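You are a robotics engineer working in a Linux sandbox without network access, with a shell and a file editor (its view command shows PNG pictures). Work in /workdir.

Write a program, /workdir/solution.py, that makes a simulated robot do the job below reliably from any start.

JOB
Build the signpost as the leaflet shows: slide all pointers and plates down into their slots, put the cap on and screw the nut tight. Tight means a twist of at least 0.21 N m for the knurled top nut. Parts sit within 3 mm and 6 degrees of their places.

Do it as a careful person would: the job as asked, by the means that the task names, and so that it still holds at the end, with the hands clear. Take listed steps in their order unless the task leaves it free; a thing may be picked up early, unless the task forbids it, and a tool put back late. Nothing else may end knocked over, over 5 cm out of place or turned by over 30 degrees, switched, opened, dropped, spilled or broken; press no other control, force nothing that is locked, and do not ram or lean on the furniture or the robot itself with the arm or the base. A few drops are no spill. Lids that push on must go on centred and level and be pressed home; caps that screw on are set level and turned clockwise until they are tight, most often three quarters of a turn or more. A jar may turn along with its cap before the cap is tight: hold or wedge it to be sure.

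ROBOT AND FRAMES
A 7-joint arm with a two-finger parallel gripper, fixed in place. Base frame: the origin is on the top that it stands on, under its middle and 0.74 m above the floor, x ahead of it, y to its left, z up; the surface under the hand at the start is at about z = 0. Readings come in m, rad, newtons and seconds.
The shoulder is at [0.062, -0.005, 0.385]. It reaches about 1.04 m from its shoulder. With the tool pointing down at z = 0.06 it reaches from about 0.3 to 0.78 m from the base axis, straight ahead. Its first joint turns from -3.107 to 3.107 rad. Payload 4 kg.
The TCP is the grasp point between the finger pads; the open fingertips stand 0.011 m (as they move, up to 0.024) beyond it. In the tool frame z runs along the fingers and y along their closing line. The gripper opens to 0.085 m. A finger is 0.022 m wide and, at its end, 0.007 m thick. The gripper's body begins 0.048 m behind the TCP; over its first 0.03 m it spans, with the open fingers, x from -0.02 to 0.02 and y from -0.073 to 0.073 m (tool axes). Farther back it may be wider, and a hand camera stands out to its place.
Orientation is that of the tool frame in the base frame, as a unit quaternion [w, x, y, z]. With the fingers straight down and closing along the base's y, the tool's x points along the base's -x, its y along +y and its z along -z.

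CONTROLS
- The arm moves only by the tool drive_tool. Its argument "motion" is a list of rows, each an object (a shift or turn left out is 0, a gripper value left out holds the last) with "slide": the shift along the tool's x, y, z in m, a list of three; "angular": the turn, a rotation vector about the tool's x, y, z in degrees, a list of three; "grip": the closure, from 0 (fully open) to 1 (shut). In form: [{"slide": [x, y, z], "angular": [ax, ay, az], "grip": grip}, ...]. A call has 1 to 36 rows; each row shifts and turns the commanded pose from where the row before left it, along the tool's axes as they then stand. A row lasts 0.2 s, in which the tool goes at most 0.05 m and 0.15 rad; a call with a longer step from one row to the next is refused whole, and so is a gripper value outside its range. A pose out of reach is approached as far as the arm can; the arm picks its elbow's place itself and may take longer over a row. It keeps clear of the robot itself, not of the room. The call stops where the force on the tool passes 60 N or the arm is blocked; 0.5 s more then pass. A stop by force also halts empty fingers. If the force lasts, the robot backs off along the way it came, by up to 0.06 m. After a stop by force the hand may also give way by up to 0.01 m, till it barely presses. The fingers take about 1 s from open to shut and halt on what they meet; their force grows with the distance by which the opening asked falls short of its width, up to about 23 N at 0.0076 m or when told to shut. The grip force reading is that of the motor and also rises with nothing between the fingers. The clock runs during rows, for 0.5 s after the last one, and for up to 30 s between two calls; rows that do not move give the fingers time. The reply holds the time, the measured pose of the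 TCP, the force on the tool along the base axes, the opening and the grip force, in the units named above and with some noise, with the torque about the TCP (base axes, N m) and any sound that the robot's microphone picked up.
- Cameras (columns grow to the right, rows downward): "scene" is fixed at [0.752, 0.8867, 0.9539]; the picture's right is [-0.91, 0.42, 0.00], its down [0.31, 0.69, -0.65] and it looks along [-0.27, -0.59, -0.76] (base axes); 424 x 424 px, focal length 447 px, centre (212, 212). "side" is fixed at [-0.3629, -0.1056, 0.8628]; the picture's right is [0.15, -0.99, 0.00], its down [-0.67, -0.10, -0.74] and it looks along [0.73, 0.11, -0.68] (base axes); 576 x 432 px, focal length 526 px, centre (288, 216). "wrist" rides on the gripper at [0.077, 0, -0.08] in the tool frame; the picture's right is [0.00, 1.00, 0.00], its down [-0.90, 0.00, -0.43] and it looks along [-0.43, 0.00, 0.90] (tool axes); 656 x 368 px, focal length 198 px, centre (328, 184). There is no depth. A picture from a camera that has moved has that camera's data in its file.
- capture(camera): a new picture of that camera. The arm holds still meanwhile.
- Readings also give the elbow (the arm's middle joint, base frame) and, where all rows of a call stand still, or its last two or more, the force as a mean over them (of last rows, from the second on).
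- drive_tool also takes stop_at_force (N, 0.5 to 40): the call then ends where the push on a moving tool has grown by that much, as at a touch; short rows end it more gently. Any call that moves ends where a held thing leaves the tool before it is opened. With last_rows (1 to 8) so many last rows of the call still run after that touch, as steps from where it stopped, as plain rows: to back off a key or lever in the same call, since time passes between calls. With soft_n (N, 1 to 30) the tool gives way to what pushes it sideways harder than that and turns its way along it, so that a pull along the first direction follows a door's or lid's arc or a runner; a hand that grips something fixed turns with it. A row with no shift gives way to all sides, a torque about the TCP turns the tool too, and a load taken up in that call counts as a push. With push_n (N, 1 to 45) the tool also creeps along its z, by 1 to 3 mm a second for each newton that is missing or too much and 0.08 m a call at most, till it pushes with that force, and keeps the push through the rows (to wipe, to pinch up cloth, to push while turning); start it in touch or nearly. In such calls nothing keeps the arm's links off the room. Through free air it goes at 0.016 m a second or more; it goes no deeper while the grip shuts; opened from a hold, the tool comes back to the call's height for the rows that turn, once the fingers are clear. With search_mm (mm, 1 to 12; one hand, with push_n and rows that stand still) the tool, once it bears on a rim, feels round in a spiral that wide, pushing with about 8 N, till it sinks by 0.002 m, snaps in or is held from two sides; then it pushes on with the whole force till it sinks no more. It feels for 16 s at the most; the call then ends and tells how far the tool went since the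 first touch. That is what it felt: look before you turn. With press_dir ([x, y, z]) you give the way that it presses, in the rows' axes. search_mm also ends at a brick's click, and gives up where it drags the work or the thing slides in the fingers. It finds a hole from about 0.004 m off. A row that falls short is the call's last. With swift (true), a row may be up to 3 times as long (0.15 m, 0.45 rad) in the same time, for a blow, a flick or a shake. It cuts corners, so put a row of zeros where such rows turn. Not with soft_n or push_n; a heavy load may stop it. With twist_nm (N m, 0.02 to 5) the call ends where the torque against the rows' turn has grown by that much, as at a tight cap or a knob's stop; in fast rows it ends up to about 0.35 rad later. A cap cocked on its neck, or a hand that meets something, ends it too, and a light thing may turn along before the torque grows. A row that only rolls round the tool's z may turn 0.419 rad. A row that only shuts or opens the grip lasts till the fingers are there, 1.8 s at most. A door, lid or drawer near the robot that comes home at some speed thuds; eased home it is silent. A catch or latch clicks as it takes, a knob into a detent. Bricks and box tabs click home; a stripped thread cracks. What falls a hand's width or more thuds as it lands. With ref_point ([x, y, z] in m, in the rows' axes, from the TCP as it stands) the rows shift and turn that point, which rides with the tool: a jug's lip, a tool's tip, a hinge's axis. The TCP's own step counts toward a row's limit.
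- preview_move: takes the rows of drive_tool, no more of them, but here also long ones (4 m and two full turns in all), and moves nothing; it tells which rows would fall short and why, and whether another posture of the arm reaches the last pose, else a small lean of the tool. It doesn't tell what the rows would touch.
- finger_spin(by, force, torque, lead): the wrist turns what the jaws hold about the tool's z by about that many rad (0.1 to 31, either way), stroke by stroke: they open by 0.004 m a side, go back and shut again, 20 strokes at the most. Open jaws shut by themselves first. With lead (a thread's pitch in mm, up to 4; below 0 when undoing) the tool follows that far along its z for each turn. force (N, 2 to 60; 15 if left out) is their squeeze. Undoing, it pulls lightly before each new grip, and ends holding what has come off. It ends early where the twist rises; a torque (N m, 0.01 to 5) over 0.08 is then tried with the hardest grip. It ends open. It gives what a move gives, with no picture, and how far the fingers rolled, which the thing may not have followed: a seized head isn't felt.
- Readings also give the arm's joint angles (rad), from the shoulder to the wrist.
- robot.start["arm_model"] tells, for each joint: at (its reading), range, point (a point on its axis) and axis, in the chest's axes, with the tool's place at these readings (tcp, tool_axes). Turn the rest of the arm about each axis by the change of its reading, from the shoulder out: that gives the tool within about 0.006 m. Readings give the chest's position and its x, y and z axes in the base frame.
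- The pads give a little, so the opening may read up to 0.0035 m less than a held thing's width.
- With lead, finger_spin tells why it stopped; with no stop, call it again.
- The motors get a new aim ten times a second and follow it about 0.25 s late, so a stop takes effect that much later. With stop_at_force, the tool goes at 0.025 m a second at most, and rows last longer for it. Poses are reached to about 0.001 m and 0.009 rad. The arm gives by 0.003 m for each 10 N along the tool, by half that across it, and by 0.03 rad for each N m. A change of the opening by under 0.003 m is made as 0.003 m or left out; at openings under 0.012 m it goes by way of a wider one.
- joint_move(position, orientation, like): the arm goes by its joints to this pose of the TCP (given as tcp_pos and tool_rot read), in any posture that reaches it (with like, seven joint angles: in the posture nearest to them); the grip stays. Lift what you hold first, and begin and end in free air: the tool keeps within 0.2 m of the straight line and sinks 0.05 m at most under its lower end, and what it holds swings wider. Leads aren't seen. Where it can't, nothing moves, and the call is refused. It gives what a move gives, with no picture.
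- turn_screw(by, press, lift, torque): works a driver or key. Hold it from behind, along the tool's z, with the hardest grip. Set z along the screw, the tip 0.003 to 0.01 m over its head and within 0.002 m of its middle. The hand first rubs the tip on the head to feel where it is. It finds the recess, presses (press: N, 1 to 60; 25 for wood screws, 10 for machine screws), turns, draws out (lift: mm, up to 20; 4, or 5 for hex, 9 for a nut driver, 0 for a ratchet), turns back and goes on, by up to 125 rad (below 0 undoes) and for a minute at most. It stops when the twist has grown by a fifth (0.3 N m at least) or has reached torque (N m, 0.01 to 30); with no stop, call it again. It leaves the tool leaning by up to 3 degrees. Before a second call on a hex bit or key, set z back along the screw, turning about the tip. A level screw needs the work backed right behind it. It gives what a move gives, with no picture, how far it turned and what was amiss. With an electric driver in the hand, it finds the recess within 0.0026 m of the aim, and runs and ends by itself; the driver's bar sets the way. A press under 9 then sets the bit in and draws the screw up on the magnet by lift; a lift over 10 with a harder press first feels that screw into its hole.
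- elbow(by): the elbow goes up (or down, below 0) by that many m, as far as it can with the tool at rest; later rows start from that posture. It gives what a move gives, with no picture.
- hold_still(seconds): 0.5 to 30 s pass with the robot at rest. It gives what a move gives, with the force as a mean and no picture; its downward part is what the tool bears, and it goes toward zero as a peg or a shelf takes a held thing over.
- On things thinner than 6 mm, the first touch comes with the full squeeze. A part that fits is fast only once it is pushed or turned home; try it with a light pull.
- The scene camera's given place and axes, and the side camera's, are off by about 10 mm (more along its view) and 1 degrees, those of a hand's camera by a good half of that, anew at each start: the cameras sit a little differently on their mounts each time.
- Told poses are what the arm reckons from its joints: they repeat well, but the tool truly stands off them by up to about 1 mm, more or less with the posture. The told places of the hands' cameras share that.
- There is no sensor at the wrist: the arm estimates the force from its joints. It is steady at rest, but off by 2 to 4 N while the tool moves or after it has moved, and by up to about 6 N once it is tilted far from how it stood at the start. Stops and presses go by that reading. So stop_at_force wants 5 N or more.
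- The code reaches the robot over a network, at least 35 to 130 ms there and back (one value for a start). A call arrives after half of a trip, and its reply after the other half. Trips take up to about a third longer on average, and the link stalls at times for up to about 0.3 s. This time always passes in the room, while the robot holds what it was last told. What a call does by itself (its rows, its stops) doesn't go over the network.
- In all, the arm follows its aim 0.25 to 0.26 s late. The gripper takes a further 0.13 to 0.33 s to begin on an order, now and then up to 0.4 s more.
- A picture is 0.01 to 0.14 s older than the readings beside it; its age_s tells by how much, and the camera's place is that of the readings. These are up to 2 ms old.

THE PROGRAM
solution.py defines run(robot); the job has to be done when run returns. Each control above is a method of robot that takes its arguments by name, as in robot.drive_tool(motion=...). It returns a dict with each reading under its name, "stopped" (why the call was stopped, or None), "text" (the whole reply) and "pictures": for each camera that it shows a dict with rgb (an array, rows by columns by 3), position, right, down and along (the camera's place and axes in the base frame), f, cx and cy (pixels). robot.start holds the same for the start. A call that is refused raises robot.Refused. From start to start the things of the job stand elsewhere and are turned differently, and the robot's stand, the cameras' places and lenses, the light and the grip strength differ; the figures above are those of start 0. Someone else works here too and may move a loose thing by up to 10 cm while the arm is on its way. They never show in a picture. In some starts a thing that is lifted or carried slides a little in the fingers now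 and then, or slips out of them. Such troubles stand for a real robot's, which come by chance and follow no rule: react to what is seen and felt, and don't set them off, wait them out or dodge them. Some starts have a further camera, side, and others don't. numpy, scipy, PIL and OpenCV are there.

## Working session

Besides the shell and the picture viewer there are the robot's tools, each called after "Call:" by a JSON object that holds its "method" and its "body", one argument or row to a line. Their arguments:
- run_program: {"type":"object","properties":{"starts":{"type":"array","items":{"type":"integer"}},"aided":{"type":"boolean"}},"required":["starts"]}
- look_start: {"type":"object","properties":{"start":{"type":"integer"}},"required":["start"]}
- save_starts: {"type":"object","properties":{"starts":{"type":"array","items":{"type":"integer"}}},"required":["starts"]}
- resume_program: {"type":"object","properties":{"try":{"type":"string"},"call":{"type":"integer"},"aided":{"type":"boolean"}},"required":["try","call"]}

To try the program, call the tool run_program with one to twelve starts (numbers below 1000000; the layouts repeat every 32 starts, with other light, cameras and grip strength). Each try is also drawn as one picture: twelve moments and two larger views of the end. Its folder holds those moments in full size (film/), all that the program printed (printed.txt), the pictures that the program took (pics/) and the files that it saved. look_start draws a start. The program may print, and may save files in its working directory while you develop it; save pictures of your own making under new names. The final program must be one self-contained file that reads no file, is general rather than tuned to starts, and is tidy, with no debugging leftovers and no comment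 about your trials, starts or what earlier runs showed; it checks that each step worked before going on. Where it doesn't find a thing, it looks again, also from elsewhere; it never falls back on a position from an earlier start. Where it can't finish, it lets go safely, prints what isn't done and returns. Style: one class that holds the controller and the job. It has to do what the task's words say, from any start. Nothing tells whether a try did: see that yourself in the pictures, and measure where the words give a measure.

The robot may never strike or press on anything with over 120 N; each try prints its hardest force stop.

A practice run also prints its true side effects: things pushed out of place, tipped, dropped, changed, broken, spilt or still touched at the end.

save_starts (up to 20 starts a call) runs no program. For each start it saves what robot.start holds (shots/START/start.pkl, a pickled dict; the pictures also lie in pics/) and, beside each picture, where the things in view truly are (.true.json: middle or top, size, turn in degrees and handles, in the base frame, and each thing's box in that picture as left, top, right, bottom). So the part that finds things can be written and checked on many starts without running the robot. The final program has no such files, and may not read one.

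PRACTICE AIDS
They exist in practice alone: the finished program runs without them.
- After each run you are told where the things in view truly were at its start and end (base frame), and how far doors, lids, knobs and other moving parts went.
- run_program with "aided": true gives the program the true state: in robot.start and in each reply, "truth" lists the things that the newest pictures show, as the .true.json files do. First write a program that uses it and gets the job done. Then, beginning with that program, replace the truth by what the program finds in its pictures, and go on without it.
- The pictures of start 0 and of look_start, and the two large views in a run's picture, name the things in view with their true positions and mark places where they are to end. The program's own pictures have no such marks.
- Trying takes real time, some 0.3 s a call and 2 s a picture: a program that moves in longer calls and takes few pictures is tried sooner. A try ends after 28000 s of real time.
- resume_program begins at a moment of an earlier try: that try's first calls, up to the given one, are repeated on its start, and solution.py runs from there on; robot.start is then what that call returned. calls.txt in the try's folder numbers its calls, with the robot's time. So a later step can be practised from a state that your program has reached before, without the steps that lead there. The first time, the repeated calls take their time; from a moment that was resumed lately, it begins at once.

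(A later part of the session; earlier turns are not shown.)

```bash
cd /workdir; head -c 29000 src/g_job.py
```

```text
    # ------------------------------------------------------------ planning

    def pick_costs(self, name, pose, boxes):
        """For each hold on the part at this pose: the tool's poses before, at and after the grasp, and a cost."""
        kind = kind_of(name)
        holds = HOLDS[kind]
        at = pose @ holds.tipped @ holds.grip
        tips = np.array([(x, y, 1) for x in (-0.011, 0.011) for y in (-0.5, 0.5)])
        tips = tips * np.c_[np.ones(len(at)), holds.width + 0.01, fingertip(holds.width)][:, None]
        lift = np.maximum(0, 0.0005 - at[:, 2, 3] - (tips @ at[:, 2, :3, None])[..., 0].min(1))
        at[:, 2, 3] += lift
        costs = np.where(lift <= holds.spare + 0.001, holds.cost + 80 * lift, np.inf)
        costs[holds.tipped[:, 2, 2] < 1] += np.inf if pose[2, 2] < 0.95 else 3 * (pose[2, 3] > 0.036)
        itself = [box(pose, *bounds) for bounds in BULK[kind]]
        others = [b for b in boxes if b is not TABLE]
        snug = min(self.hand_gap(pose[None], others, BALLS[kind])[0], 0) - 0.002
        out = np.tile(shift(z=LIFT), (len(at), 1, 1))
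        covered = self.hand_gap([shift(z=0.03), shift(z=LIFT)] @ pose, others, BALLS[kind]).min() < snug
        for gape in np.unique(holds.gape):
            rows = np.flatnonzero((holds.gape == gape) & np.isfinite(costs))
            if len(rows):
                balls, shut = hand_balls(gape), hand_balls(holds.width[rows[0]])
                gap = np.min([self.hand_gap(at[rows] @ shift(z=-back), others, balls) for back in (0, 0.025, BACK)]
                             + [self.hand_gap(at[rows], others, shut),
                                gaps(carried(at[rows], balls[PAD_BALLS:]), [TABLE] + itself) + 0.001,
                                gaps(carried(at[rows], balls[:PAD_BALLS]), [TABLE] + itself) + 0.006], 0)
                above = np.where(covered, 0, self.hand_gap(out[rows] @ at[rows], others, shut))
                gap = np.where(above > 0.002, np.minimum(gap, above), gap)
                costs[rows] += np.where(gap > 0.002, 3 * np.maximum(0, 1 - gap / 0.012) ** 2, np.inf)
                for row in rows[(above <= 0.002) & (gap > 0.002)]:      # from under something: back the way it came
                    way = np.array([shift(*-back * at[row, :3, 2]) for back in (0.012, 0.025, 0.038, BACK)])
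                    room = self.hand_gap(way @ pose, others, BALLS[kind])
                    out[row] = way[-1]
                    costs[row] += 2 if room.min() > snug and room[-1] > 0.002 else np.inf
        return np.stack([at @ shift(z=-BACK), at, out @ at], 1), costs

    def sight_cost(self, kind, grip):
        """How badly the hand's camera sees, in this grip, the T that has to go into the slot."""
        if kind in ('cap', 'nut'):
            return 0
        camera = grip @ self.mount
        ends = apply(inverse(camera), [(0.004 + 0.005 * (kind == 'plate'), 0, UNDERSIDE[kind] * s) for s in (1, -1)])
        angles = np.degrees(np.arctan2(ends[:, 1], ends[:, 2]))
        ahead = camera[0, 3]
        edge_on = (-0.013 if kind == 'pointer' else -0.006) < ahead < 0.022
        if edge_on or angles.min() < -38 or angles.max() > (6 if kind == 'pointer' else 28):
            return np.inf
        if kind == 'plate':
            return abs(ahead) / 0.1
        return abs(ahead + 0.03) / 0.04 + (ahead > 0) + (max(0, grip[0, 3] - 0.04) / 0.03) ** 1.5

    def ways_in(self, name, grips, gape):
        """Chains of tool poses that take the part down the post in these grips: the chains, their costs,
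        the grip and the seat of each, and how far above that seat the hand lets go."""
        kind, rise = kind_of(name), rise_of(name)
        turns = {'cap': range(0, 360, 90), 'nut': range(0, 360, 30)}.get(kind, [0])
        shorts = [s for s in (0, 0.012, 0.025, 0.05, 0.075, 0.1, 0.125) if s == 0 or s < rise - ENGAGED]
        ways = list(product(range(len(grips)), [seat_of(name) @ turn('z', t) for t in turns], shorts))
        chains = np.array([[shift(z=h) @ self.post @ seat @ grips[k] for h in (rise + HOVER, rise, short, short)]
                           for k, seat, short in ways])
        chains[:, 3] = chains[:, 3] @ shift(z=-BACK)
        boxes, balls = self.obstacles([name]), hand_balls(gape)
        gap = np.min([self.hand_gap(chains[:, k], boxes, balls[PAD_BALLS:]) for k in range(4)]
                     + [self.hand_gap(chains[:, 2], boxes, balls[:PAD_BALLS]) + 0.003], 0)
        costs = np.array([15 * short + 0.3 * (short > 0) + (short > rise - 0.055 > 0) for _, _, short in ways])
        return chains, np.where(gap > 0.004, costs + np.maximum(0, 1 - gap / 0.012), np.inf), ways

    def working_costs(self, name):
        """For each hold: how much more than in the best one it costs to fit the part to the post in it."""
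        holds = HOLDS[kind_of(name)]
        rows = np.flatnonzero(holds.fits)
        chains, costs, ways = self.ways_in(name, holds.grip[rows], holds.gape[rows[0]])
        owners = np.array([way[0] for way in ways])
        sight = np.array([self.sight_cost(kind_of(name), grip) for grip in holds.grip[rows]])
        costs = self.reach_costs(chains, costs + sight[owners])
        boxes, balls = self.obstacles([name]), hand_balls(holds.gape[rows[0]])
        best = np.full(len(holds.fits), np.inf)
        for k, row in enumerate(rows):
            choice = self.choose(chains, np.where(owners == k, costs, np.inf), boxes, balls, 0)
            if choice:
                best[row] = costs[choice[0]]
        return best - min(best.min(), 100)

    def with_sign(self, names):
        """The things as they will stand once these parts are on the post."""
        return {**self.things, **{name: self.post @ seat_of(name) for name in names}}

    def ease_of(self, name, things, more=()):
        """How well the part can be picked up among these things and more boxes: 2 well, 1 just, 0 not."""
        boxes = self.obstacles([name], things) + list(more)
        chains, costs = self.pick_costs(name, things[name], boxes)
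        costs += SETTING_DOWN[kind_of(name)].min(0)
        for ease, limit in ((2, 5), (1, np.inf)):
            if self.choose(chains, np.where(costs < limit, costs, np.inf), boxes, hand_balls(0.05), 0):
                return ease
        return 0

    def in_the_way(self, name):
        """A loose part that bars the way to this one, or that this one would land on or shut in; else None."""
        after, bulk = self.with_sign([name]), np.array(BULK[kind_of(name)])
        fall = [box(shift(z=up) @ after[name], *bounds) for up in (0, 0.05) for bounds in bulk]
        berth = [box(after[name], low - 20, high + 20) for low, high in bulk]
        for other in self.loose(name):
            under = gaps(carried(self.things[other][None], BALLS[kind_of(other)]), fall)[0] < 0.012
            if under or self.ease_of(other, after, berth) < self.ease_of(other, self.things):
                return self.barring(other) or other
        return self.barring(name)

    def barring(self, name):
        """A loose part that has to go before this one can be picked up, or else dragged; None if there is none."""
        if name not in self.things:
            return None
        loose = sorted(self.loose(name), key=lambda other: self.apart(name, other))
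        for possible, gone in product((self.ease_of, self.drags), [[]] + [[other] for other in loose] + [loose]):
            if possible(name, {other: pose for other, pose in self.things.items() if other not in gone}):
                return next((other for other in gone if self.ease_of(other, self.things)), None)
        return None

    def drags(self, name, things):
        """Ways to move a part along the table, to where a hold can reach it. The shut fingers press on it and draw it,
        or they shove it from behind. Gives chains of tool poses, their costs and whether they press; or None."""
        kind, pose, boxes = kind_of(name), things[name], self.obstacles([name], things)
        others, middle = [b for b in boxes if b is not TABLE], middle_of(name, pose)
        body = carried(pose[None], BALLS[kind])[0]
        if (body[:, 2] - body[:, 3]).min() > 0.006:
            return None
        spots = [middle + x * pose[:3, 0] for x in {'pointer': (0, -0.085, 0.06, 0.085), 'nut': ()}.get(kind, [0])]
        hands = np.array([shift(z=0.004 + 0.011 * np.sin(np.radians(lean))) @ turn('z', side) @ turn('y', 180 + lean)
                          @ turn('z', roll) @ shift(z=-fingertip(0))
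                          for lean, side, roll in product((0, 25, 50, 70), range(0, 360, 30), range(0, 360, 90))])
        moves = []
        for side, length in product(range(0, 360, 30), (0.03, 0.06, 0.09)):
            way = turn('z', heading(pose) + side)[:3, 0]
            path = np.array([shift(*share * length * way) @ pose for share in (0, 0.3, 0.6, 1)])
            room = np.array([gaps(carried(path, BALLS[kind]), [b]) for b in others + ROBOT_STAND])
            if (room < np.minimum(room[:, :1], 0.005) - 0.002).any():      # it would run into something
                continue
            before, after = (max(0.15, abs(np.linalg.norm(spot) - 0.52)) for spot in (middle, middle + length * way))
            ease = self.ease_of(name, {**things, name: path[-1]})
            if not ease and after > before + 0.002:     # further from the ring where the arm works best
                continue
            cost = 10 * length + 40 * after - 20 * room[:, -1].min() - 3 * ease
            trailed = [spot for spot in spots if (spot - middle) @ way >= 0.6 * np.linalg.norm(spot - middle)]
            moves += [(shift(*spot[:2], (body[:, 2] + body[:, 3]).max()) @ hand, length * way, cost, True)
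                      for spot in trailed for hand in hands if hand[2, 2] < -0.8]
            behind = middle - way * (((middle - body[:, :3]) @ way + body[:, 3]).max() + 0.016)
            moves += [(shift(*behind[:2]) @ hand, (length + 0.01) * way, cost + hand[:3, 2] @ -way, False)
                      for hand in hands if kind != 'pointer']
        if not moves:
            return None
        chains = np.array([[start @ shift(z=-0.03), start, shift(*way / 2) @ start, shift(*way) @ start,
                            shift(*way) @ start @ shift(z=-0.03)] for start, way, *_ in moves])
        itself, balls = [box(pose, *bounds) for bounds in BULK[kind]], hand_balls(0)
        gap = np.min([self.hand_gap(chains[:, k], others, balls) for k in range(5)]
                     + [gaps(carried(chains[:, 1], balls), [TABLE] + itself) + 0.003], 0)
        costs = np.array([move[2] for move in moves]) + 3 * chains[:, 0, 2, 2] + np.maximum(0, 1 - gap / 0.012)
        costs[gap <= 0.004] = np.inf
        return self.choose(chains, costs, boxes, balls) and (chains, costs, [move[3] for move in moves])

    def parking_costs(self, name, worth):
        """Ways to set the held part down where it can be taken up well, given the cost of each hold from then on:
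        chains of tool poses, their costs, and the part's poses."""
        kind, grip = kind_of(name), inverse(self.in_hand)
        holds, stance = HOLDS[kind], STANCES[kind][SETTING_DOWN[kind][:, self.hold].argmin()][0]
        now = [b for b in self.obstacles() if b is not TABLE]
        others = now + self.obstacles(things=self.with_sign(list(STEPS)[:list(STEPS).index(name)]))[1:]
        spots = apply(self.post, np.insert(grid_of((BENCH[0] - 0.12, 0.05), (BENCH[1] - 0.12, 0.05)), 2, 0, axis=1))
        spots = spots[np.abs(np.linalg.norm(spots, axis=1) - 0.52) < 0.24]
        poses = np.array([shift(*spot) @ turn('z', t) @ stance for spot in spots for t in range(0, 360, 30)])
        room = self.hand_gap(poses, others, BALLS[kind])
        poses, room = poses[room > 0.025], room[room > 0.025]
        at = poses @ grip
        chains = np.stack([shift(z=LIFT) @ at, at, at @ shift(z=-BACK)], 1)
        gap = np.min([self.hand_gap(chains[:, k], now, hand_balls(holds.gape[self.hold])) for k in range(3)], 0)
        way = np.linalg.norm(at[:, :3, 3] - self.tool[:3, 3], axis=1)
        inset = (BENCH - np.abs(apply_each(inverse(self.post) @ poses, rest_of(name).middle[None])[:, 0, :2])).min(1)
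        costs = 2 * (1 - room / FAR) + way + 3 * ramp(inset, 0.25, 0.12)        # well away from the table's edges
        costs = self.reach_costs(chains, np.where(gap > 0.012, costs, np.inf))
        worth = worth + self.pick_costs(name, shift(0.6) @ stance, [])[1]
        rows = np.argsort(worth)[:np.isfinite(worth).sum()]
        again = np.full(len(poses), 30.0)
        for row in [*rows[:10], *rows[10:66:7]]:
            at = poses @ holds.grip[row]
            clear = np.isfinite(costs) & (self.hand_gap(at, others, hand_balls(holds.gape[row])) > 0.015)
            again = np.minimum(again, self.reach_costs(np.stack([at @ shift(z=-BACK), at], 1),
                                                       np.where(clear, worth[row], np.inf)))
        return chains, costs + again, poses

    def hold_costs(self, name):
        """For each hold: what it costs from there to the post, with or without a new grasp on the way."""
        working = self.working_costs(name)
        return np.minimum(working, REGRASP + SETTING_DOWN[kind_of(name)].min(0)), working

    # ------------------------------------------------------------ handling

    def check_grip(self):
        """Make sure that the part is still between the fingers."""
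        name, width = self.held, HOLDS[kind_of(self.held)].width[self.hold]
        if not 0.5 * width < self.opening < width + 0.004 or self.opening < width - 0.006:
            if name != self.on_post:
                last = self.tool @ self.in_hand
                self.things[name] = shift(*middle_of(name, last)[:2]) @ turn('z', heading(last)) @ rest_of(name).pose
            self.held = None
            raise Setback(f'the {name} is not in the hand')

    def pick(self, name, views, extra):
        """Grasp and lift the part, in the best hold by its own cost and the extra one."""
        kind = kind_of(name)
        holds, shape = HOLDS[kind], KINDS[kind].shape
        chains, costs = self.pick_costs(name, self.things[name], self.obstacles([name]))
        choice = self.choose(chains, costs + extra, self.obstacles(), hand_balls(0.05))
        if choice is None:
            ways = self.barring(name) is None and self.drags(name, self.things)
            if ways:
                self.drag(name, *ways)
            raise Setback(f'no hold on the {name} was in reach')
        self.set_fingers(holds.gape[choice[0]])
        hold = self.go_to_best(chains, np.where(holds.gape == holds.gape[choice[0]], costs + extra, np.inf))
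        views = self.in_sight(views + [self.look()], name, self.things[name])
        pose = polish(views, name, self.things[name])[1]
        if best_views(views[-1:], shape, pose, 1) and likeness(views[-1:], shape, colour_of(name), pose) < 0.15:
            raise Setback(f'the {name} has been moved')
        self.things[name] = pose
        before, at, lifted = self.pick_costs(name, pose, self.obstacles([name]))[0][hold]
        self.move(before)
        stopped = self.drive([at], step=0.005, stop_at_force=8)
        if stopped and np.linalg.norm(self.tool[:3, 3] - at[:3, 3]) > 0.003:
            self.drive([before])
            raise Setback(f'the hand met something on its way to the {name}')
        self.set_fingers(0)
        self.held, self.hold = name, hold
        self.grasped = self.squared(inverse(self.tool) @ pose @ holds.tipped[hold], inverse(holds.grip[hold]))
        self.in_hand = self.grasped
        try:
            self.check_grip()
        except Setback:
            self.things[name] = pose
            self.set_fingers(holds.gape[hold])
            self.drive([before])
            raise
        self.move(lifted, step=0.008, stop_at_force=15)
        self.check_grip()

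    @staticmethod
    def squared(in_hand, nominal):
        """The pose in the hand once the pads have centred the part and turned it parallel to themselves."""
        step = step_of(in_hand @ inverse(nominal))
        return nudge(step * [1, 0, 1, 0, 1, 0]) @ nominal

    def drag(self, name, chains, costs, pressing):
        """Move a part along the table, in the best of these ways."""
        self.set_fingers(0)
        index = self.go_to_best(chains, costs)
        start, way = chains[index, 1], chains[index, 3, :3, 3] - chains[index, 1, :3, 3]
        self.move(start, step=0.005, stop_at_force=8)
        if pressing[index]:
            self.drive([shift(z=-start[2, 3]) @ start], step=0.003, stop_at_force=6)
        self.drive([shift(*way) @ self.aim], step=0.005, **({'push_n': 7} if pressing[index] else {'stop_at_force': 8}))
        self.things[name], self.aim = shift(*way) @ self.things[name], self.tool
        self.move(self.aim @ shift(z=-0.03))

    def let_go(self, pose):
        """Open the hand on a part that now rests at this pose, and draw back from it."""
        name = self.held
        self.set_fingers(HOLDS[kind_of(name)].gape[self.hold])
        self.things[name], self.held = pose, None
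        self.move(self.aim @ shift(z=-BACK), step=0.01)

    def park(self):
        """Set the held part down on a free spot of the table."""
        chains, costs, poses = self.parking_costs(self.held, self.hold_costs(self.held)[0])
        pose = poses[self.go_to_best(chains, costs, 0.3)]
        self.gauge()
        at = pose @ inverse(self.in_hand)
        if not self.drive([shift(z=0.03) @ at, shift(z=0.005) @ at], step=0.004, stop_at_force=8):
            self.drive([shift(z=-0.0025) @ at], step=0.001, stop_at_force=5)
        self.check_grip()
        self.let_go(pose)

    def fetch(self, name):
        """Take the part in a hold that suits the post, setting it down to grasp it anew where that is needed."""
        for _ in range(5):
            costs, working = self.hold_costs(name)
            if self.held is None:
                self.pick(name, self.locate(name), costs)
            if working[self.hold] < REGRASP + 1:
                return
            self.park()
        raise Setback(f'no good hold on the {name}')

    def make_way(self, name):
        """Move the parts that are in this one's way to free spots."""
        for _ in range(6):
            other = self.in_the_way(name)
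            if other is None:
                return
            self.pick(other, self.locate(other), SETTING_DOWN[kind_of(other)].min(0))
            self.park()

    def feel_in(self, seat, depth):
        """Lower the held part by small steps, steered by eye and pressing only lightly, until it has gone in by
        that depth. Tells whether it has."""
        kind = kind_of(self.held)
        mouth, foot = shift(z=rise_of(self.held)) @ seat, shift(z=UNDERSIDE[kind])
        press = np.clip(0.085e-3 / max(abs(inverse(self.in_hand)[0, 3]), 0.01), 0.0012, 0.0017)
        sightings, lowest, stuck = [], np.inf, 0
        while stuck < 7:
            if len(sightings) < 3:
                sightings.append(self.sight_post(self.look()))
            goal = shift(*np.mean(sightings, 0)) @ self.post @ mouth @ foot
            error = step_of(inverse(goal) @ self.tool @ self.in_hand @ foot)
            if error[2] < -depth:
                return True
            stuck = 0 if error[2] < lowest - 0.0004 else stuck + 1
            lowest = min(lowest, error[2])
            lead = (self.aim[:3, 3] - self.tool[:3, 3]) @ goal[:3, :3]
            change = -error * (1 if error[2] > 0.008 else 0.5)
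            if error[2] < 0.002:
                change[:2] = np.clip(change[:2] + lead[:2], -0.001, 0.001) - lead[:2]
            change[2] = -lead[2] - max(press, 0.7 * (error[2] - 0.002))
            aim = goal @ nudge(change) @ inverse(goal) @ self.aim
            ring = [shift(*0.0003 * stuck * np.array([np.cos(a), np.sin(a)])) @ aim
                    for a in np.arange(8) * np.pi / 3] if stuck > 1 else []
            stopped = self.drive([*ring, aim], step=0.005, stop_at_force=15)
            self.check_grip()
            if stopped:
                break
        return False

    def over_seat(self, name, travel_cost):
        """Bring the held part over its place. Gives its seat, and how far above it the hand is to let go."""
        chains, costs, ways = self.ways_in(name, [inverse(self.in_hand)], HOLDS[kind_of(name)].gape[self.hold])
        _, seat, short = ways[self.go_to_best(chains, costs, travel_cost)]
        return seat, NUT_START - NUT_SEAT if kind_of(name) == 'nut' else short

    def fit_in(self, name):
        """Take the held part to the post and slide it down as far as the hand can follow."""
        rise = rise_of(name)
        self.over_seat(name, 0.1)
        for _ in range(2):
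            if not self.gauge():
                break
            seat, short = self.over_seat(name, 1)

            def height():
                return (self.tool @ self.in_hand)[2, 3] - seat[2, 3]
            self.on_post, self.things[name] = name, shift(z=rise) @ self.post @ seat
            if self.feel_in(seat, rise - 0.002 if kind_of(name) == 'cap' else 0.005):
                self.drive([shift(z=short - height() - 0.001) @ self.aim], step=0.005, stop_at_force=7)
                self.check_grip()
                if height() < max(short + 0.004, rise - 0.055):
                    return self.let_go(shift(z=max(height(), 0)) @ self.post @ seat)
            self.move(shift(z=rise + HOVER - height()) @ self.aim, step=0.005)
            self.on_post = None
        self.park()
        raise Setback(f'the {name} would not go in')

    def press_down(self, name, height):
        """Push a part that hangs in its slot down with the shut fingers, close to the post."""
        kind, seat, balls = kind_of(name), self.post @ seat_of(name), hand_balls(0)
        ways = list(product(PRESS_AT[kind], range(0, 360, 30), range(0, 91, 15), range(0, 360, 90)))
        at = np.array([seat @ shift(*spot) @ turn('z', side) @ turn('y', 180 + lean) @ turn('z', roll)
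                       for spot, side, lean, roll in ways]) @ shift(z=0.007 - fingertip(0))
        chains = np.stack([shift(z=up) @ at for up in (height + 0.03, height / 2 + 0.008, 0.008)], 1)
        gap = np.min([self.hand_gap(chains[:, k], self.obstacles([name]), balls) for k in range(3)]
                     + [gaps(carried(chains[:, 2], balls[PAD_BALLS:]), [box(seat, *b) for b in BULK[kind]])], 0)
        costs = [30 * spot[0] + lean / 40 + abs(np.sin(np.radians(side)) * np.sin(np.radians(2 * lean)))
                 + 0.5 * (side > 0) for spot, side, lean, _ in ways]
        self.set_fingers(0)
        index = self.go_to_best(chains, np.where(gap > 0.003, costs + np.maximum(0, 1 - gap / 0.012), np.inf))
        self.drive([shift(z=0.004) @ at[index]], step=0.005, stop_at_force=12)
        self.move(chains[index, 0])

    def screw(self, height):
        """Turn the nut, which sits this far above the cap, on by some turns. Tells whether it has come tight."""
        level = NUT_SEAT + np.clip(height, 0, NUT_START - NUT_SEAT) + fingertip(0.03) + 0.005
        at = np.array([self.post @ shift(z=level) @ turn('z', t) @ turn('x', 180) for t in range(0, 360, 15)])
        chains = np.stack([shift(z=BACK) @ at, at], 1)
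        angles, costs = self.posture_costs(chains)
        self.set_fingers(HOLDS['nut'].gape[0])
        roll = np.abs(angles[np.arange(len(at)), costs.argmin(1), 0, 6])
        self.move(at[self.go_to_best(chains, roll)], step=0.008, stop_at_force=8)
        stopped = self.read(self.robot.finger_spin(by=15, torque=0.7 * TWIST, lead=1000 * PITCH))['stopped']
        self.aim = self.tool
        tight = 'torque asked' in (stopped or '') and self.tighten()
        self.set_fingers(HOLDS['nut'].gape[0])
        self.move(shift(z=BACK) @ self.aim)
        return tight

    def tighten(self):
        """Turn the seated nut slowly in the hardest grip until its twist is felt, and on until it is finger tight and
        the pads slip. Tells whether the twist was felt."""
        self.move(self.aim @ turn('z', np.degrees(min(self.angles[6], 0))))     # room for the wrist to roll
        self.set_fingers(0)
        roll = [{'angular': [0, 0, 1.5]}] * 36
        felt = self.read(self.robot.drive_tool(motion=roll, twist_nm=TWIST))['stopped']
        self.read(self.robot.drive_tool(motion=roll))
        self.aim = self.tool
        return bool(felt)

    def send_home(self, name):
        """Look how the part sits on the post, and press or screw it down until it is home."""
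        loose = kind_of(name) == 'nut'
        for go in range(8 if loose else 3):
            height = self.height_on_post(name)
            if height is None:
                self.on_post = None
                del self.things[name]
                raise Setback(f'the {name} is not on the post')
            home = height < 0.0025 + 0.001 * min(go, 2) and not loose       # what won't yield is the picture's error
            self.things[name][2, 3] = seat_of(name)[2, 3] + (0 if home else height)
            if home:
                self.on_post = None
                return
            if kind_of(name) == 'nut':
                loose = not self.screw(height)
            else:
                self.press_down(name, height)
        raise Setback(f'the {name} did not go home')

    # ------------------------------------------------------------ the job

    def get_bearings(self):
        """Find the post and everything round it."""
        views = self.find_post()
        doubtful = self.survey(views, SURVEY_ORDER, lost=False)
        self.refine_post(views)
        for name in doubtful:
            if name in STEPS:
                with suppress(Setback):         # it may show once the parts round it are gone
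                    self.locate(name)

    def build(self, name):
        """One part of the leaflet's steps."""
        if self.held not in (None, name):
            self.park()
        if self.on_post != name:
            if self.held is None:
                self.make_way(name)
            self.fetch(name)
            self.fit_in(name)
        self.send_home(name)
        self.done.append(name)

    def recover(self):
        """After a setback: get the hand into free air, and see whether it still holds its part."""
        if self.held:
            with suppress(Setback):
                self.check_grip()
        if self.held and self.on_post:
            level = seat_of(self.held)[2, 3] + rise_of(self.held) + HOVER
            self.drive([shift(z=level - (self.tool @ self.in_hand)[2, 3]) @ self.aim], step=0.005, stop_at_force=20)
            self.on_post = None
        else:
            ways = np.array([shift(z=0.03) @ self.aim, self.aim @ shift(z=-0.03)])
            gap = self.hand_gap(ways, self.obstacles(), self.own_balls())
            self.drive([ways[gap.argmax()]], step=0.01, stop_at_force=10)

    def attempt(self, step, *given):
        """Take up to twenty goes at a step. Tells whether one worked."""
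        self.shunned = []
        for _ in range(20):
            try:
                step(*given)
                return True
            except (Setback, self.robot.Refused) as setback:
                print(f'Setback: {setback}.')
                self.shunned.append(self.goal)
                self.recover()
        return False

    def work(self):
        """The whole job. If a step fails for good, set down what is in the hand and tell what is left."""
        if not (self.attempt(self.get_bearings) and all(self.attempt(self.build, name) for name in STEPS)):
            self.attempt(lambda: self.held and self.park())
            print('Not done:', ', '.join(name for name in STEPS if name not in self.done))


def run(robot):
    SignpostBuilder(robot).work()
```

```bash
cd /workdir; cat src/d_arm.py src/e_ctrl.py
```

```text
# ---------------------------------------------------------------- the arm

def arm_model(start):
    """The joints' axes at the start's readings, in the base frame, and what the closed-form solver needs."""
    told = start['arm_model']
    chest = frame(start['chest axes'], start['chest position'])
    axes = unit(np.array(told['axis']) @ chest[:3, :3].T)
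    arm = SimpleNamespace(at=np.array(told['at']), limits=np.array(told['range']), points=apply(chest, told['point']),
                          axes=axes, cross=np.array([np.cross(np.eye(3), a) for a in axes]),
                          tool=chest @ frame(told['tool_axes'], told['tcp']))
    tool, joints, _ = forward(arm, np.zeros(7))
    arm.shoulder = np.r_[joints[0, 0, :2], joints[0, 1, 2]]
    arm.upper, arm.fore, arm.hand = np.diff(np.r_[joints[0, [1, 3, 5], 2], tool[0, 2, 3]])
    arm.upright = tool[0, :3, :3]
    return arm


def forward(arm, angles):
    """For rows of joint angles: the tool's poses, and the joints' points and axes."""
    change = np.atleast_2d(angles) - arm.at
    moved = np.tile(np.eye(4), (len(change), 1, 1))
    points, axes = np.empty((2, len(change), 7, 3))
    for j, (point, cross) in enumerate(zip(arm.points, arm.cross)):
        points[:, j] = moved[:, :3, :3] @ point + moved[:, :3, 3]
        axes[:, j] = moved[:, :3, :3] @ arm.axes[j]
        angle = change[:, j, None, None]
        moved[:, :3, :3] = moved[:, :3, :3] @ (np.eye(3) + np.sin(angle) * cross + (1 - np.cos(angle)) * cross @ cross)
        moved[:, :3, 3] = points[:, j] - moved[:, :3, :3] @ point
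    return moved @ arm.tool, points, axes


def settle(arm, poses, angles, steps=8):
    """The joint angles near the given ones that reach the poses, and by how far they miss."""
    angles = np.atleast_2d(angles).copy()
    for _ in range(steps):
        tool, points, axes = forward(arm, angles)
        twist = Rotation.from_matrix(poses[..., :3, :3] @ tool[:, :3, :3].transpose(0, 2, 1)).as_rotvec()
        error = np.c_[poses[..., :3, 3] - tool[:, :3, 3], 0.3 * twist]
        rates = np.concatenate([np.cross(axes, tool[:, None, :3, 3] - points), 0.3 * axes], 2)
        pull = np.linalg.solve(rates.transpose(0, 2, 1) @ rates + 1e-4 * np.eye(6), error[..., None])
        angles += np.clip((rates @ pull)[..., 0], -0.3, 0.3)
    return angles, np.linalg.norm(error, axis=1)


def postures(arm, poses, swivel):
    """Closed-form joint angles with the elbow swung out of the vertical by swivel, leaving out the small
    offsets of the links. The wrist always bends the same way. Rows out of reach have a straight elbow."""
    reach = poses[:, :3, 3] - arm.hand * poses[:, :3, 2] - arm.shoulder
    length = np.linalg.norm(reach, axis=1)
    way = unit(reach)
    above = unit(UP - way * way[:, 2:])
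    lift = np.arccos(np.clip((arm.upper ** 2 + length ** 2 - arm.fore ** 2) / (2 * arm.upper * length), -1, 1))
    aside = np.cos(swivel) * above + np.sin(swivel) * np.cross(way, above)
    upper = np.cos(lift)[:, None] * way + np.sin(lift)[:, None] * aside
    ahead = np.where((upper[:, :2] * way[:, :2]).sum(1) < 0, -1, 1)
    first, second = np.arctan2(ahead * upper[:, 1], ahead * upper[:, 0]), ahead * np.arccos(upper[:, 2].clip(-1, 1))
    fore = Rotation.from_euler('ZY', np.c_[first, second]).inv().apply(unit(reach - arm.upper * upper))
    third, fourth = -np.arctan2(fore[:, 1], fore[:, 0]), np.arccos(fore[:, 2].clip(-1, 1))
    elbow = Rotation.from_euler('ZY', np.c_[first, second]) * Rotation.from_euler('ZY', np.c_[-third, fourth])
    wrist = elbow.inv().as_matrix() @ poses[:, :3, :3] @ arm.upright.T
    return np.c_[first, second, third, fourth, -np.arctan2(wrist[:, 1, 2], wrist[:, 0, 2]),
                 np.arccos(wrist[:, 2, 2].clip(-1, 1)), -np.arctan2(wrist[:, 2, 1], -wrist[:, 2, 0])]


def strain(arm, angles):
    """How awkward postures are: 0 well inside the joints' ranges, infinite outside them."""
    room = np.minimum(angles - arm.limits[:, 0] - [0, 0, 0, 0.17, 0, 0, 0], arm.limits[:, 1] - angles)
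    return np.where(room.min(-1) > 0.03, (np.maximum(0, 1 - room / 0.4) ** 2).sum(-1), np.inf)


def box(pose, low, high):
    """An obstacle: the box from low to high (mm) in the frame of the pose."""
    low, high = np.array(low) / 1000, np.array(high) / 1000
    return SimpleNamespace(local=inverse(pose @ shift(*(low + high) / 2)), half=(high - low) / 2)


def gaps(balls, boxes):
    """For rows of balls: each row's least gap to any of the boxes, up to FAR."""
    def distance(points, obstacle):
        out = np.abs(apply(obstacle.local, points)) - obstacle.half
        return np.sqrt((np.maximum(out, 0) ** 2).sum(-1)) + np.minimum(out.max(-1), 0)
    middle = balls[..., :3].mean(1)
    size = (np.linalg.norm(balls[..., :3] - middle[:, None], axis=2) + balls[..., 3]).max(1)
    least = np.full(len(balls), FAR)
    for obstacle in boxes:
        near = distance(middle, obstacle) - size < least
        if near.any():
            least[near] = np.minimum(least[near], (distance(balls[near, :, :3], obstacle) - balls[near, :, 3]).min(1))
    return least


def carried(poses, balls):
    """Balls of the tool frame, placed at each of the poses."""
    centres = apply_each(poses, balls[:, :3])
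    return np.concatenate([centres, np.broadcast_to(balls[:, 3:], (*centres.shape[:2], 1))], 2)


def arm_balls(points):
    """The arm as balls, from its joints' points; the first six are the upper arm and the elbow."""
    links = [(1, 3, s, 0.058) for s in (0.2, 0.36, 0.52, 0.68, 0.84)] + [(3, 5, 0, 0.072)]
    links += [(3, 5, s, 0.052) for s in (0.2, 0.4, 0.6, 0.8)] + [(5, 6, 0, 0.057)]
    links += [(5, 6, s, 0.045) for s in (0.25, 0.5, 0.75)]
    a, b, share, radius = np.array(links).T
    centres = points[:, a.astype(int)] * (1 - share[:, None]) + points[:, b.astype(int)] * share[:, None]
    return np.concatenate([centres, np.broadcast_to(radius[:, None], (*centres.shape[:2], 1))], 2)


FAR = 0.08
ROBOT_STAND = [box(np.eye(4), (-105, -145, 0), (120, 225, 103)), box(np.eye(4), (-85, 145, 0), (-15, 215, 900)),
               box(np.eye(4), (-85, 125, 775), (50, 235, 900))]         # its plate, its mast and the mast's head
ROBOT_COLUMN = box(np.eye(4), (5, -55, 0), (115, 55, 440))
TABLE = box(np.eye(4), (-3000, -3000, -1000), (3000, 3000, 0))


def fixtures(post):
    """The table, the wall behind it with its window frame, and the post."""
    wall = [((-2000, 458, 0), (2000, 1000, 2000)), ((-2000, 430, 280), (2000, 1000, 2000))]
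    return [TABLE] + [box(post, *bounds) for bounds in wall + BULK['post']]


def stance_costs(kind):
    """For each stance and hold: what it costs to set the part down so from that hold."""
    holds, costs = HOLDS[kind], []
    for stance, cost in STANCES[kind]:
        gap = np.zeros(len(holds.gape))
        for gape in np.unique(holds.gape):
            rows = holds.gape == gape
            gap[rows] = gaps(carried(stance @ holds.grip[rows], hand_balls(gape)), [TABLE])
        slant = np.arccos(-(stance @ holds.grip)[:, 2, 2].clip(-1, 1))
        costs.append(np.where((gap > 0.001) & (slant < 1.65), cost + 0.3 * slant, np.inf))
    return np.array(costs)


SETTING_DOWN = {kind: stance_costs(kind) for kind in STANCES}


# ---------------------------------------------------------------- the controller and the job

BACK = 0.05                     # the hand's straight way to a part and away from it
LIFT = 0.045                    # a part's straight way up from the table
HOVER = 0.03                    # and down to the post
ENGAGED = 0.04                  # a T that is this deep in its slot slides on by itself
STRAIGHT_WRIST = 0.2            # rad; with its wrist straighter than this, a pose does not fix the arm's posture
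LEVERS = np.array([3, 3, 2, 2, 1.2, 1.2, 0.6])      # about how far each joint moves the hand, in proportion
DOUBTFUL = 0.25                 # a likeness that is worth a closer look
REGRASP = 4                     # what setting a part down to grasp it anew counts among the costs

Setback = RuntimeError          # a step did not work: the job looks again and takes another go at it


class SignpostBuilder:
    """The controller and the job."""

    def __init__(self, robot):
        self.robot = robot
        self.arm = arm_model(robot.start)
        self.chance = np.random.default_rng(0)
        self.read(robot.start)
        self.aim = self.tool                    # the commanded pose
        self.mount = None                       # the hand camera's pose in the tool frame
        self.post = None
        self.room = [TABLE]                     # what never moves, as boxes
        self.things = {}                        # where the other things were last seen
        self.done = []
        self.on_post = None                     # the part that went to the post and is yet to be checked there
        self.held = None                        # the part in the hand, and its hold
        self.hold = None
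        self.grasped = None                     # its pose in the tool frame at the grasp, and as last measured
        self.in_hand = None
        self.goal = self.tool                   # where the arm last set out for
        self.shunned = []                       # the goals after which the present step had a setback

    # ------------------------------------------------------------ moving

    def read(self, reply):
        w, x, y, z = reply['tool_rot']
        self.tool = frame(Rotation.from_quat([x, y, z, w]).as_matrix().T, reply['tcp_pos'])
        self.angles = np.array(reply['joint angles'])
        self.opening = reply['width']
        self.reply = reply
        return reply

    def drive(self, poses, step=0.02, **options):
        """Go straight from pose to pose. Tells why the arm stopped short, or None."""
        rows, at = [], self.aim
        for goal in poses:
            change = step_of(inverse(at) @ goal)
            count = int(np.ceil(max(np.linalg.norm(change[:3]) / step, np.linalg.norm(change[3:]) / 0.1, 1)))
            rows += [at @ nudge(change * (k + 1) / count) for k in range(count)]
            at = goal
        for first in range(0, len(rows), 36):
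            part = rows[first:first + 36]
            steps = [step_of(inverse(a) @ b) for a, b in zip([self.aim] + part, part)]
            motion = [{'slide': s[:3].tolist(), 'angular': np.degrees(s[3:]).tolist()} for s in steps]
            stopped = self.read(self.robot.drive_tool(motion=motion, **options))['stopped']
            if stopped or np.abs(step_of(inverse(part[-1]) @ self.tool) / [1, 1, 1, 8, 8, 8]).max() > 0.006:
                self.aim = self.tool
                return stopped or 'it fell short'
            self.aim = part[-1]
        return None

    def move(self, *poses, **options):
        """Drive through free air."""
        stopped = self.drive(poses, **options)
        if stopped:
            raise Setback(f'the arm stopped: {stopped}')

    def set_fingers(self, opening):
        self.read(self.robot.drive_tool(motion=[{'grip': float(np.clip(1 - opening / 0.085, 0, 1))}]))

    def obstacles(self, without=(), things=None):
        boxes = list(self.room)
        if self.post is not None and 'leaflet' not in self.things:
            boxes.append(box(self.post, (-650, 100, 0), (650, 440, 275)))
        for name, pose in (self.things if things is None else things).items():
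            if name != self.held and name not in without:
                fall = pose[2, 3] - seat_of(name)[2, 3] if name == self.on_post else 0      # it may yet slide down
                boxes += [box(shift(z=-down) @ pose, *bounds) for bounds in BULK[kind_of(name)]
                          for down in np.linspace(0, fall, int(abs(fall) / 0.02 + 1.9))]
        return boxes

    def own_balls(self):
        """The hand and its load as balls in the tool frame."""
        balls = hand_balls(self.opening)
        return np.vstack([balls, carried(self.in_hand[None], BALLS[kind_of(self.held)])[0]]) if self.held else balls

    def arm_gap(self, angles, boxes, balls):
        """The least gap of the arm's links to the boxes, and of the hand's balls to the arm itself."""
        tool, points, _ = forward(self.arm, angles)
        links, hand = arm_balls(points), carried(tool, balls[::3])
        own = np.linalg.norm(hand[:, :, None, :3] - links[:, None, :9, :3], axis=3)
        own = (own - hand[:, :, None, 3] - links[:, None, :9, 3]).min((1, 2))
        return np.min([gaps(links[:, :10], boxes + ROBOT_STAND), gaps(links[:, 10:], boxes + ROBOT_STAND),
                       gaps(links[:, 6:], [ROBOT_COLUMN]), own], 0)

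    @staticmethod
    def hand_gap(poses, boxes, balls):
        return gaps(carried(poses, balls), boxes + ROBOT_STAND + [ROBOT_COLUMN])

    def room_at(self, poses):
        """The gap that the arm, the hand and its load would keep to everything at these poses close by."""
        boxes, balls = self.obstacles(), self.own_balls()
        angles, miss = settle(self.arm, poses, np.tile(self.angles, (len(poses), 1)))
        gap = np.minimum(self.hand_gap(poses, boxes, balls), self.arm_gap(angles, boxes, balls))
        return np.where((miss < 1e-3) & np.isfinite(strain(self.arm, angles)), gap, -1)

    def posture_costs(self, chains):
        """For chains of tool poses that are driven in one posture: all postures' joint angles, and their costs."""
        angles, costs = [], []
        for swivel in (0, 0.35, -0.35, 0.7, -0.7):
            chain = postures(self.arm, chains.reshape(-1, 4, 4), swivel).reshape(*chains.shape[:2], 7)
            jump = np.abs(np.diff(chain, axis=1, prepend=chain[:, :1])).max((1, 2))
            angles.append(chain)
            costs.append(np.where(jump < 1.2, strain(self.arm, chain).max(1), np.inf)
                         + abs(swivel) + 2 * (chain[..., 5].min(1) < STRAIGHT_WRIST))
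        return np.stack(angles, 1), np.stack(costs, 1)

    def reach_costs(self, chains, costs):
        """The costs of the chains with that of their best posture, not yet minding what the arm may meet."""
        costs = np.array(costs, float)
        open_ = np.isfinite(costs)
        if open_.any():
            costs[open_] += self.posture_costs(chains[open_])[1].min(1)
        return costs

    def choose(self, chains, costs, boxes, balls, travel_cost=0.1):
        """The cheapest chain of tool poses that the arm can follow: its index and first joint angles, or None."""
        indices = np.flatnonzero(np.isfinite(costs))
        if not len(indices):
            return None
        angles, extra = self.posture_costs(chains[indices])
        total = extra + np.asarray(costs)[indices, None] + travel_cost * np.abs(angles[:, :, 0] - self.angles).max(2)
        for goal in self.shunned:
            apart = np.linalg.norm((chains[indices, 0] - goal)[:, :3] * [0.15, 0.15, 0.15, 1], axis=(1, 2))
            total += 2 * ramp(apart, 0.08, 0)[:, None]
        order = np.argsort(total, axis=None)[:min(np.isfinite(total).sum(), 1200)]
        for first in range(0, len(order), 40):
            index, posture = np.unravel_index(order[first:first + 40], total.shape)
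            exact, miss = settle(self.arm, np.vstack(chains[indices[index]]), np.vstack(angles[index, posture]))
            fine = (miss < 5e-4) & np.isfinite(strain(self.arm, exact)) & (self.arm_gap(exact, boxes, balls) > 0.008)
            for k in np.flatnonzero(fine.reshape(len(index), -1).all(1)):
                return indices[index[k]], exact[k * chains.shape[1]]
        return None

    def route(self, goal, detour):
        """Joint angles to pass, from where the arm is to the goal, that keep it and its load clear of everything.
        detour rules out the plain ways."""
        boxes, balls = self.obstacles(), self.own_balls()
        ends = np.array([self.angles, goal])

        def gaps_at(angles):
            tool = forward(self.arm, angles)[0]
            return tool[:, :3, 3], np.c_[self.hand_gap(tool, boxes, balls), self.arm_gap(angles, boxes, balls)]
        end_places, end_gaps = gaps_at(ends)

        def free(a, b):
            count = int(np.abs((b - a) * LEVERS).sum() / 0.08) + 2
            places, found = gaps_at(np.linspace(a, b, count))
            away = np.linalg.norm(places[:, None] - end_places, axis=2, keepdims=True)
            return (found >= np.minimum((end_gaps - 0.003 + 0.1 * away).min(1), 0.025)).all()

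        def raised(angles, height):
            pose = forward(self.arm, angles)[0][0]
            outward = np.linalg.norm(pose[:2, 3]) - np.clip(np.linalg.norm(pose[:2, 3]), 0.4, 0.55)
            pose[:3, 3] += height * (UP - 1.5 * outward * unit(pose[:3, 3] * [1, 1, 0]))
            return np.clip(settle(self.arm, pose, angles, 5)[0][0], *(self.arm.limits + [0.05, -0.05]).T)

        if not detour and free(*ends):
            return [goal]
        first, last = ([end] + [r for r in (raised(end, h) for h in (0.06, 0.12, 0.2, 0.3))
                                if r[5] > STRAIGHT_WRIST and free(end, r)] for end in ends)
        for _, i, j in sorted((i + j, i, j) for i in range(len(first)) for j in range(len(last)))[1:]:
            if not detour and free(first[i], last[j]):
                return [first[i]][:i] + [last[j]][:j] + [goal]
        return self.explore(first, last, free)

    def explore(self, first, last, free):
        """Grow random trees of postures from both ends of a way until they meet. Each begins with an end and the
        postures that are free from it. Gives the corners of the way, at least two, or None."""
        trees = [[[end]] + [[end, angles] for angles in near] for end, *near in (first, last)]

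        def nearest(tree, angles):
            return min(tree, key=lambda way: np.linalg.norm((way[-1] - angles) * LEVERS))
        for side in [0, 1] * 400:
            tree = trees[1 - side if self.chance.random() < 0.2 else side]
            target = self.chance.normal(tree[self.chance.integers(len(tree))][-1], self.chance.uniform(0.1, 0.9))
            way = nearest(trees[side], target)
            steps = (way[-1] + share * (target - way[-1]) for share in (1, 0.4, 0.15))
            angles = next((step for step in steps if np.isfinite(strain(self.arm, step)) and step[5] > STRAIGHT_WRIST
                           and free(way[-1], step)), None)
            if angles is None:
                continue
            trees[side].append(way + [angles])
            other = nearest(trees[1 - side], angles)
            if free(angles, other[-1]):
                way = (way + [angles] + other[::-1])[::1 - 2 * side]
                for k in range(len(way) - 2, 0, -1):
                    if len(way) > 3 and free(way[k - 1], way[k + 1]):
                        del way[k]
                return way[1:]
        return None

    def swing(self, pose, angles):
        """Take the arm by its joints to the pose, in this posture. Tells whether the robot took the order."""
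        x, y, z, w = Rotation.from_matrix(pose[:3, :3]).as_quat().tolist()
        try:
            reply = self.robot.joint_move(position=pose[:3, 3].tolist(), orientation=[w, x, y, z], like=angles.tolist())
        except self.robot.Refused:
            return False
        self.read(reply)
        self.aim = self.tool if reply['stopped'] else pose
        if reply['stopped']:
            raise Setback(f'the arm stopped: {reply["stopped"]}')
        return True

    def travel(self, pose, corners):
        """Bring the tool to the pose, by way of these joint angles. Tells whether it got there."""
        leg = 0.1 if self.held == 'knurled top nut' else 0.9        # slowly with what would roll far if it fell
        for corner in corners:
            count = int(np.abs((corner - self.angles) * [1, 1, 1, 1, 0.7, 0.7, 0.4]).max() / leg) + 1
            for angles in np.linspace(self.angles, corner, count + 1)[1:-1]:
                if abs(angles[5]) > STRAIGHT_WRIST:
                    self.swing(forward(self.arm, angles)[0][0], angles)
            if not self.swing(pose if corner is corners[-1] else forward(self.arm, corner)[0][0], corner):
                return False
        return True

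    def get_clear(self):
        """Draw the hand up or back until it is in free air."""
        for _ in range(6):
            ways = np.array([self.aim, shift(z=0.025) @ self.aim, self.aim @ shift(z=-0.025)])
            gap = self.hand_gap(ways, self.obstacles(), self.own_balls())
            if gap[0] > 0.001:
                return
            self.drive([ways[1 + gap[1:].argmax()]], step=0.01, stop_at_force=10)

    def go_to_best(self, chains, costs, travel_cost=0.1):
        """Travel to the start of the cheapest of these chains that the arm can get to and follow. Gives its index."""
        costs = np.array(costs, float)
        self.get_clear()
        for _ in range(8):
            choice = self.choose(chains, costs, self.obstacles(), self.own_balls(), travel_cost)
            if choice is None:
                break
            index, angles = choice
            self.goal = chains[index, 0]
            for detour in (False, True):
                corners = self.route(angles, detour)
                if corners is None:
                    break
                if self.travel(self.goal, corners):
                    return index
            costs[index] = np.inf
        raise Setback('no clear way for the arm')

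    def go_to_free(self, poses, costs):
        clear = self.hand_gap(poses, self.obstacles(), self.own_balls()) > 0.025
        return self.go_to_best(poses[:, None], np.where(clear, costs, np.inf), 0.3)
```

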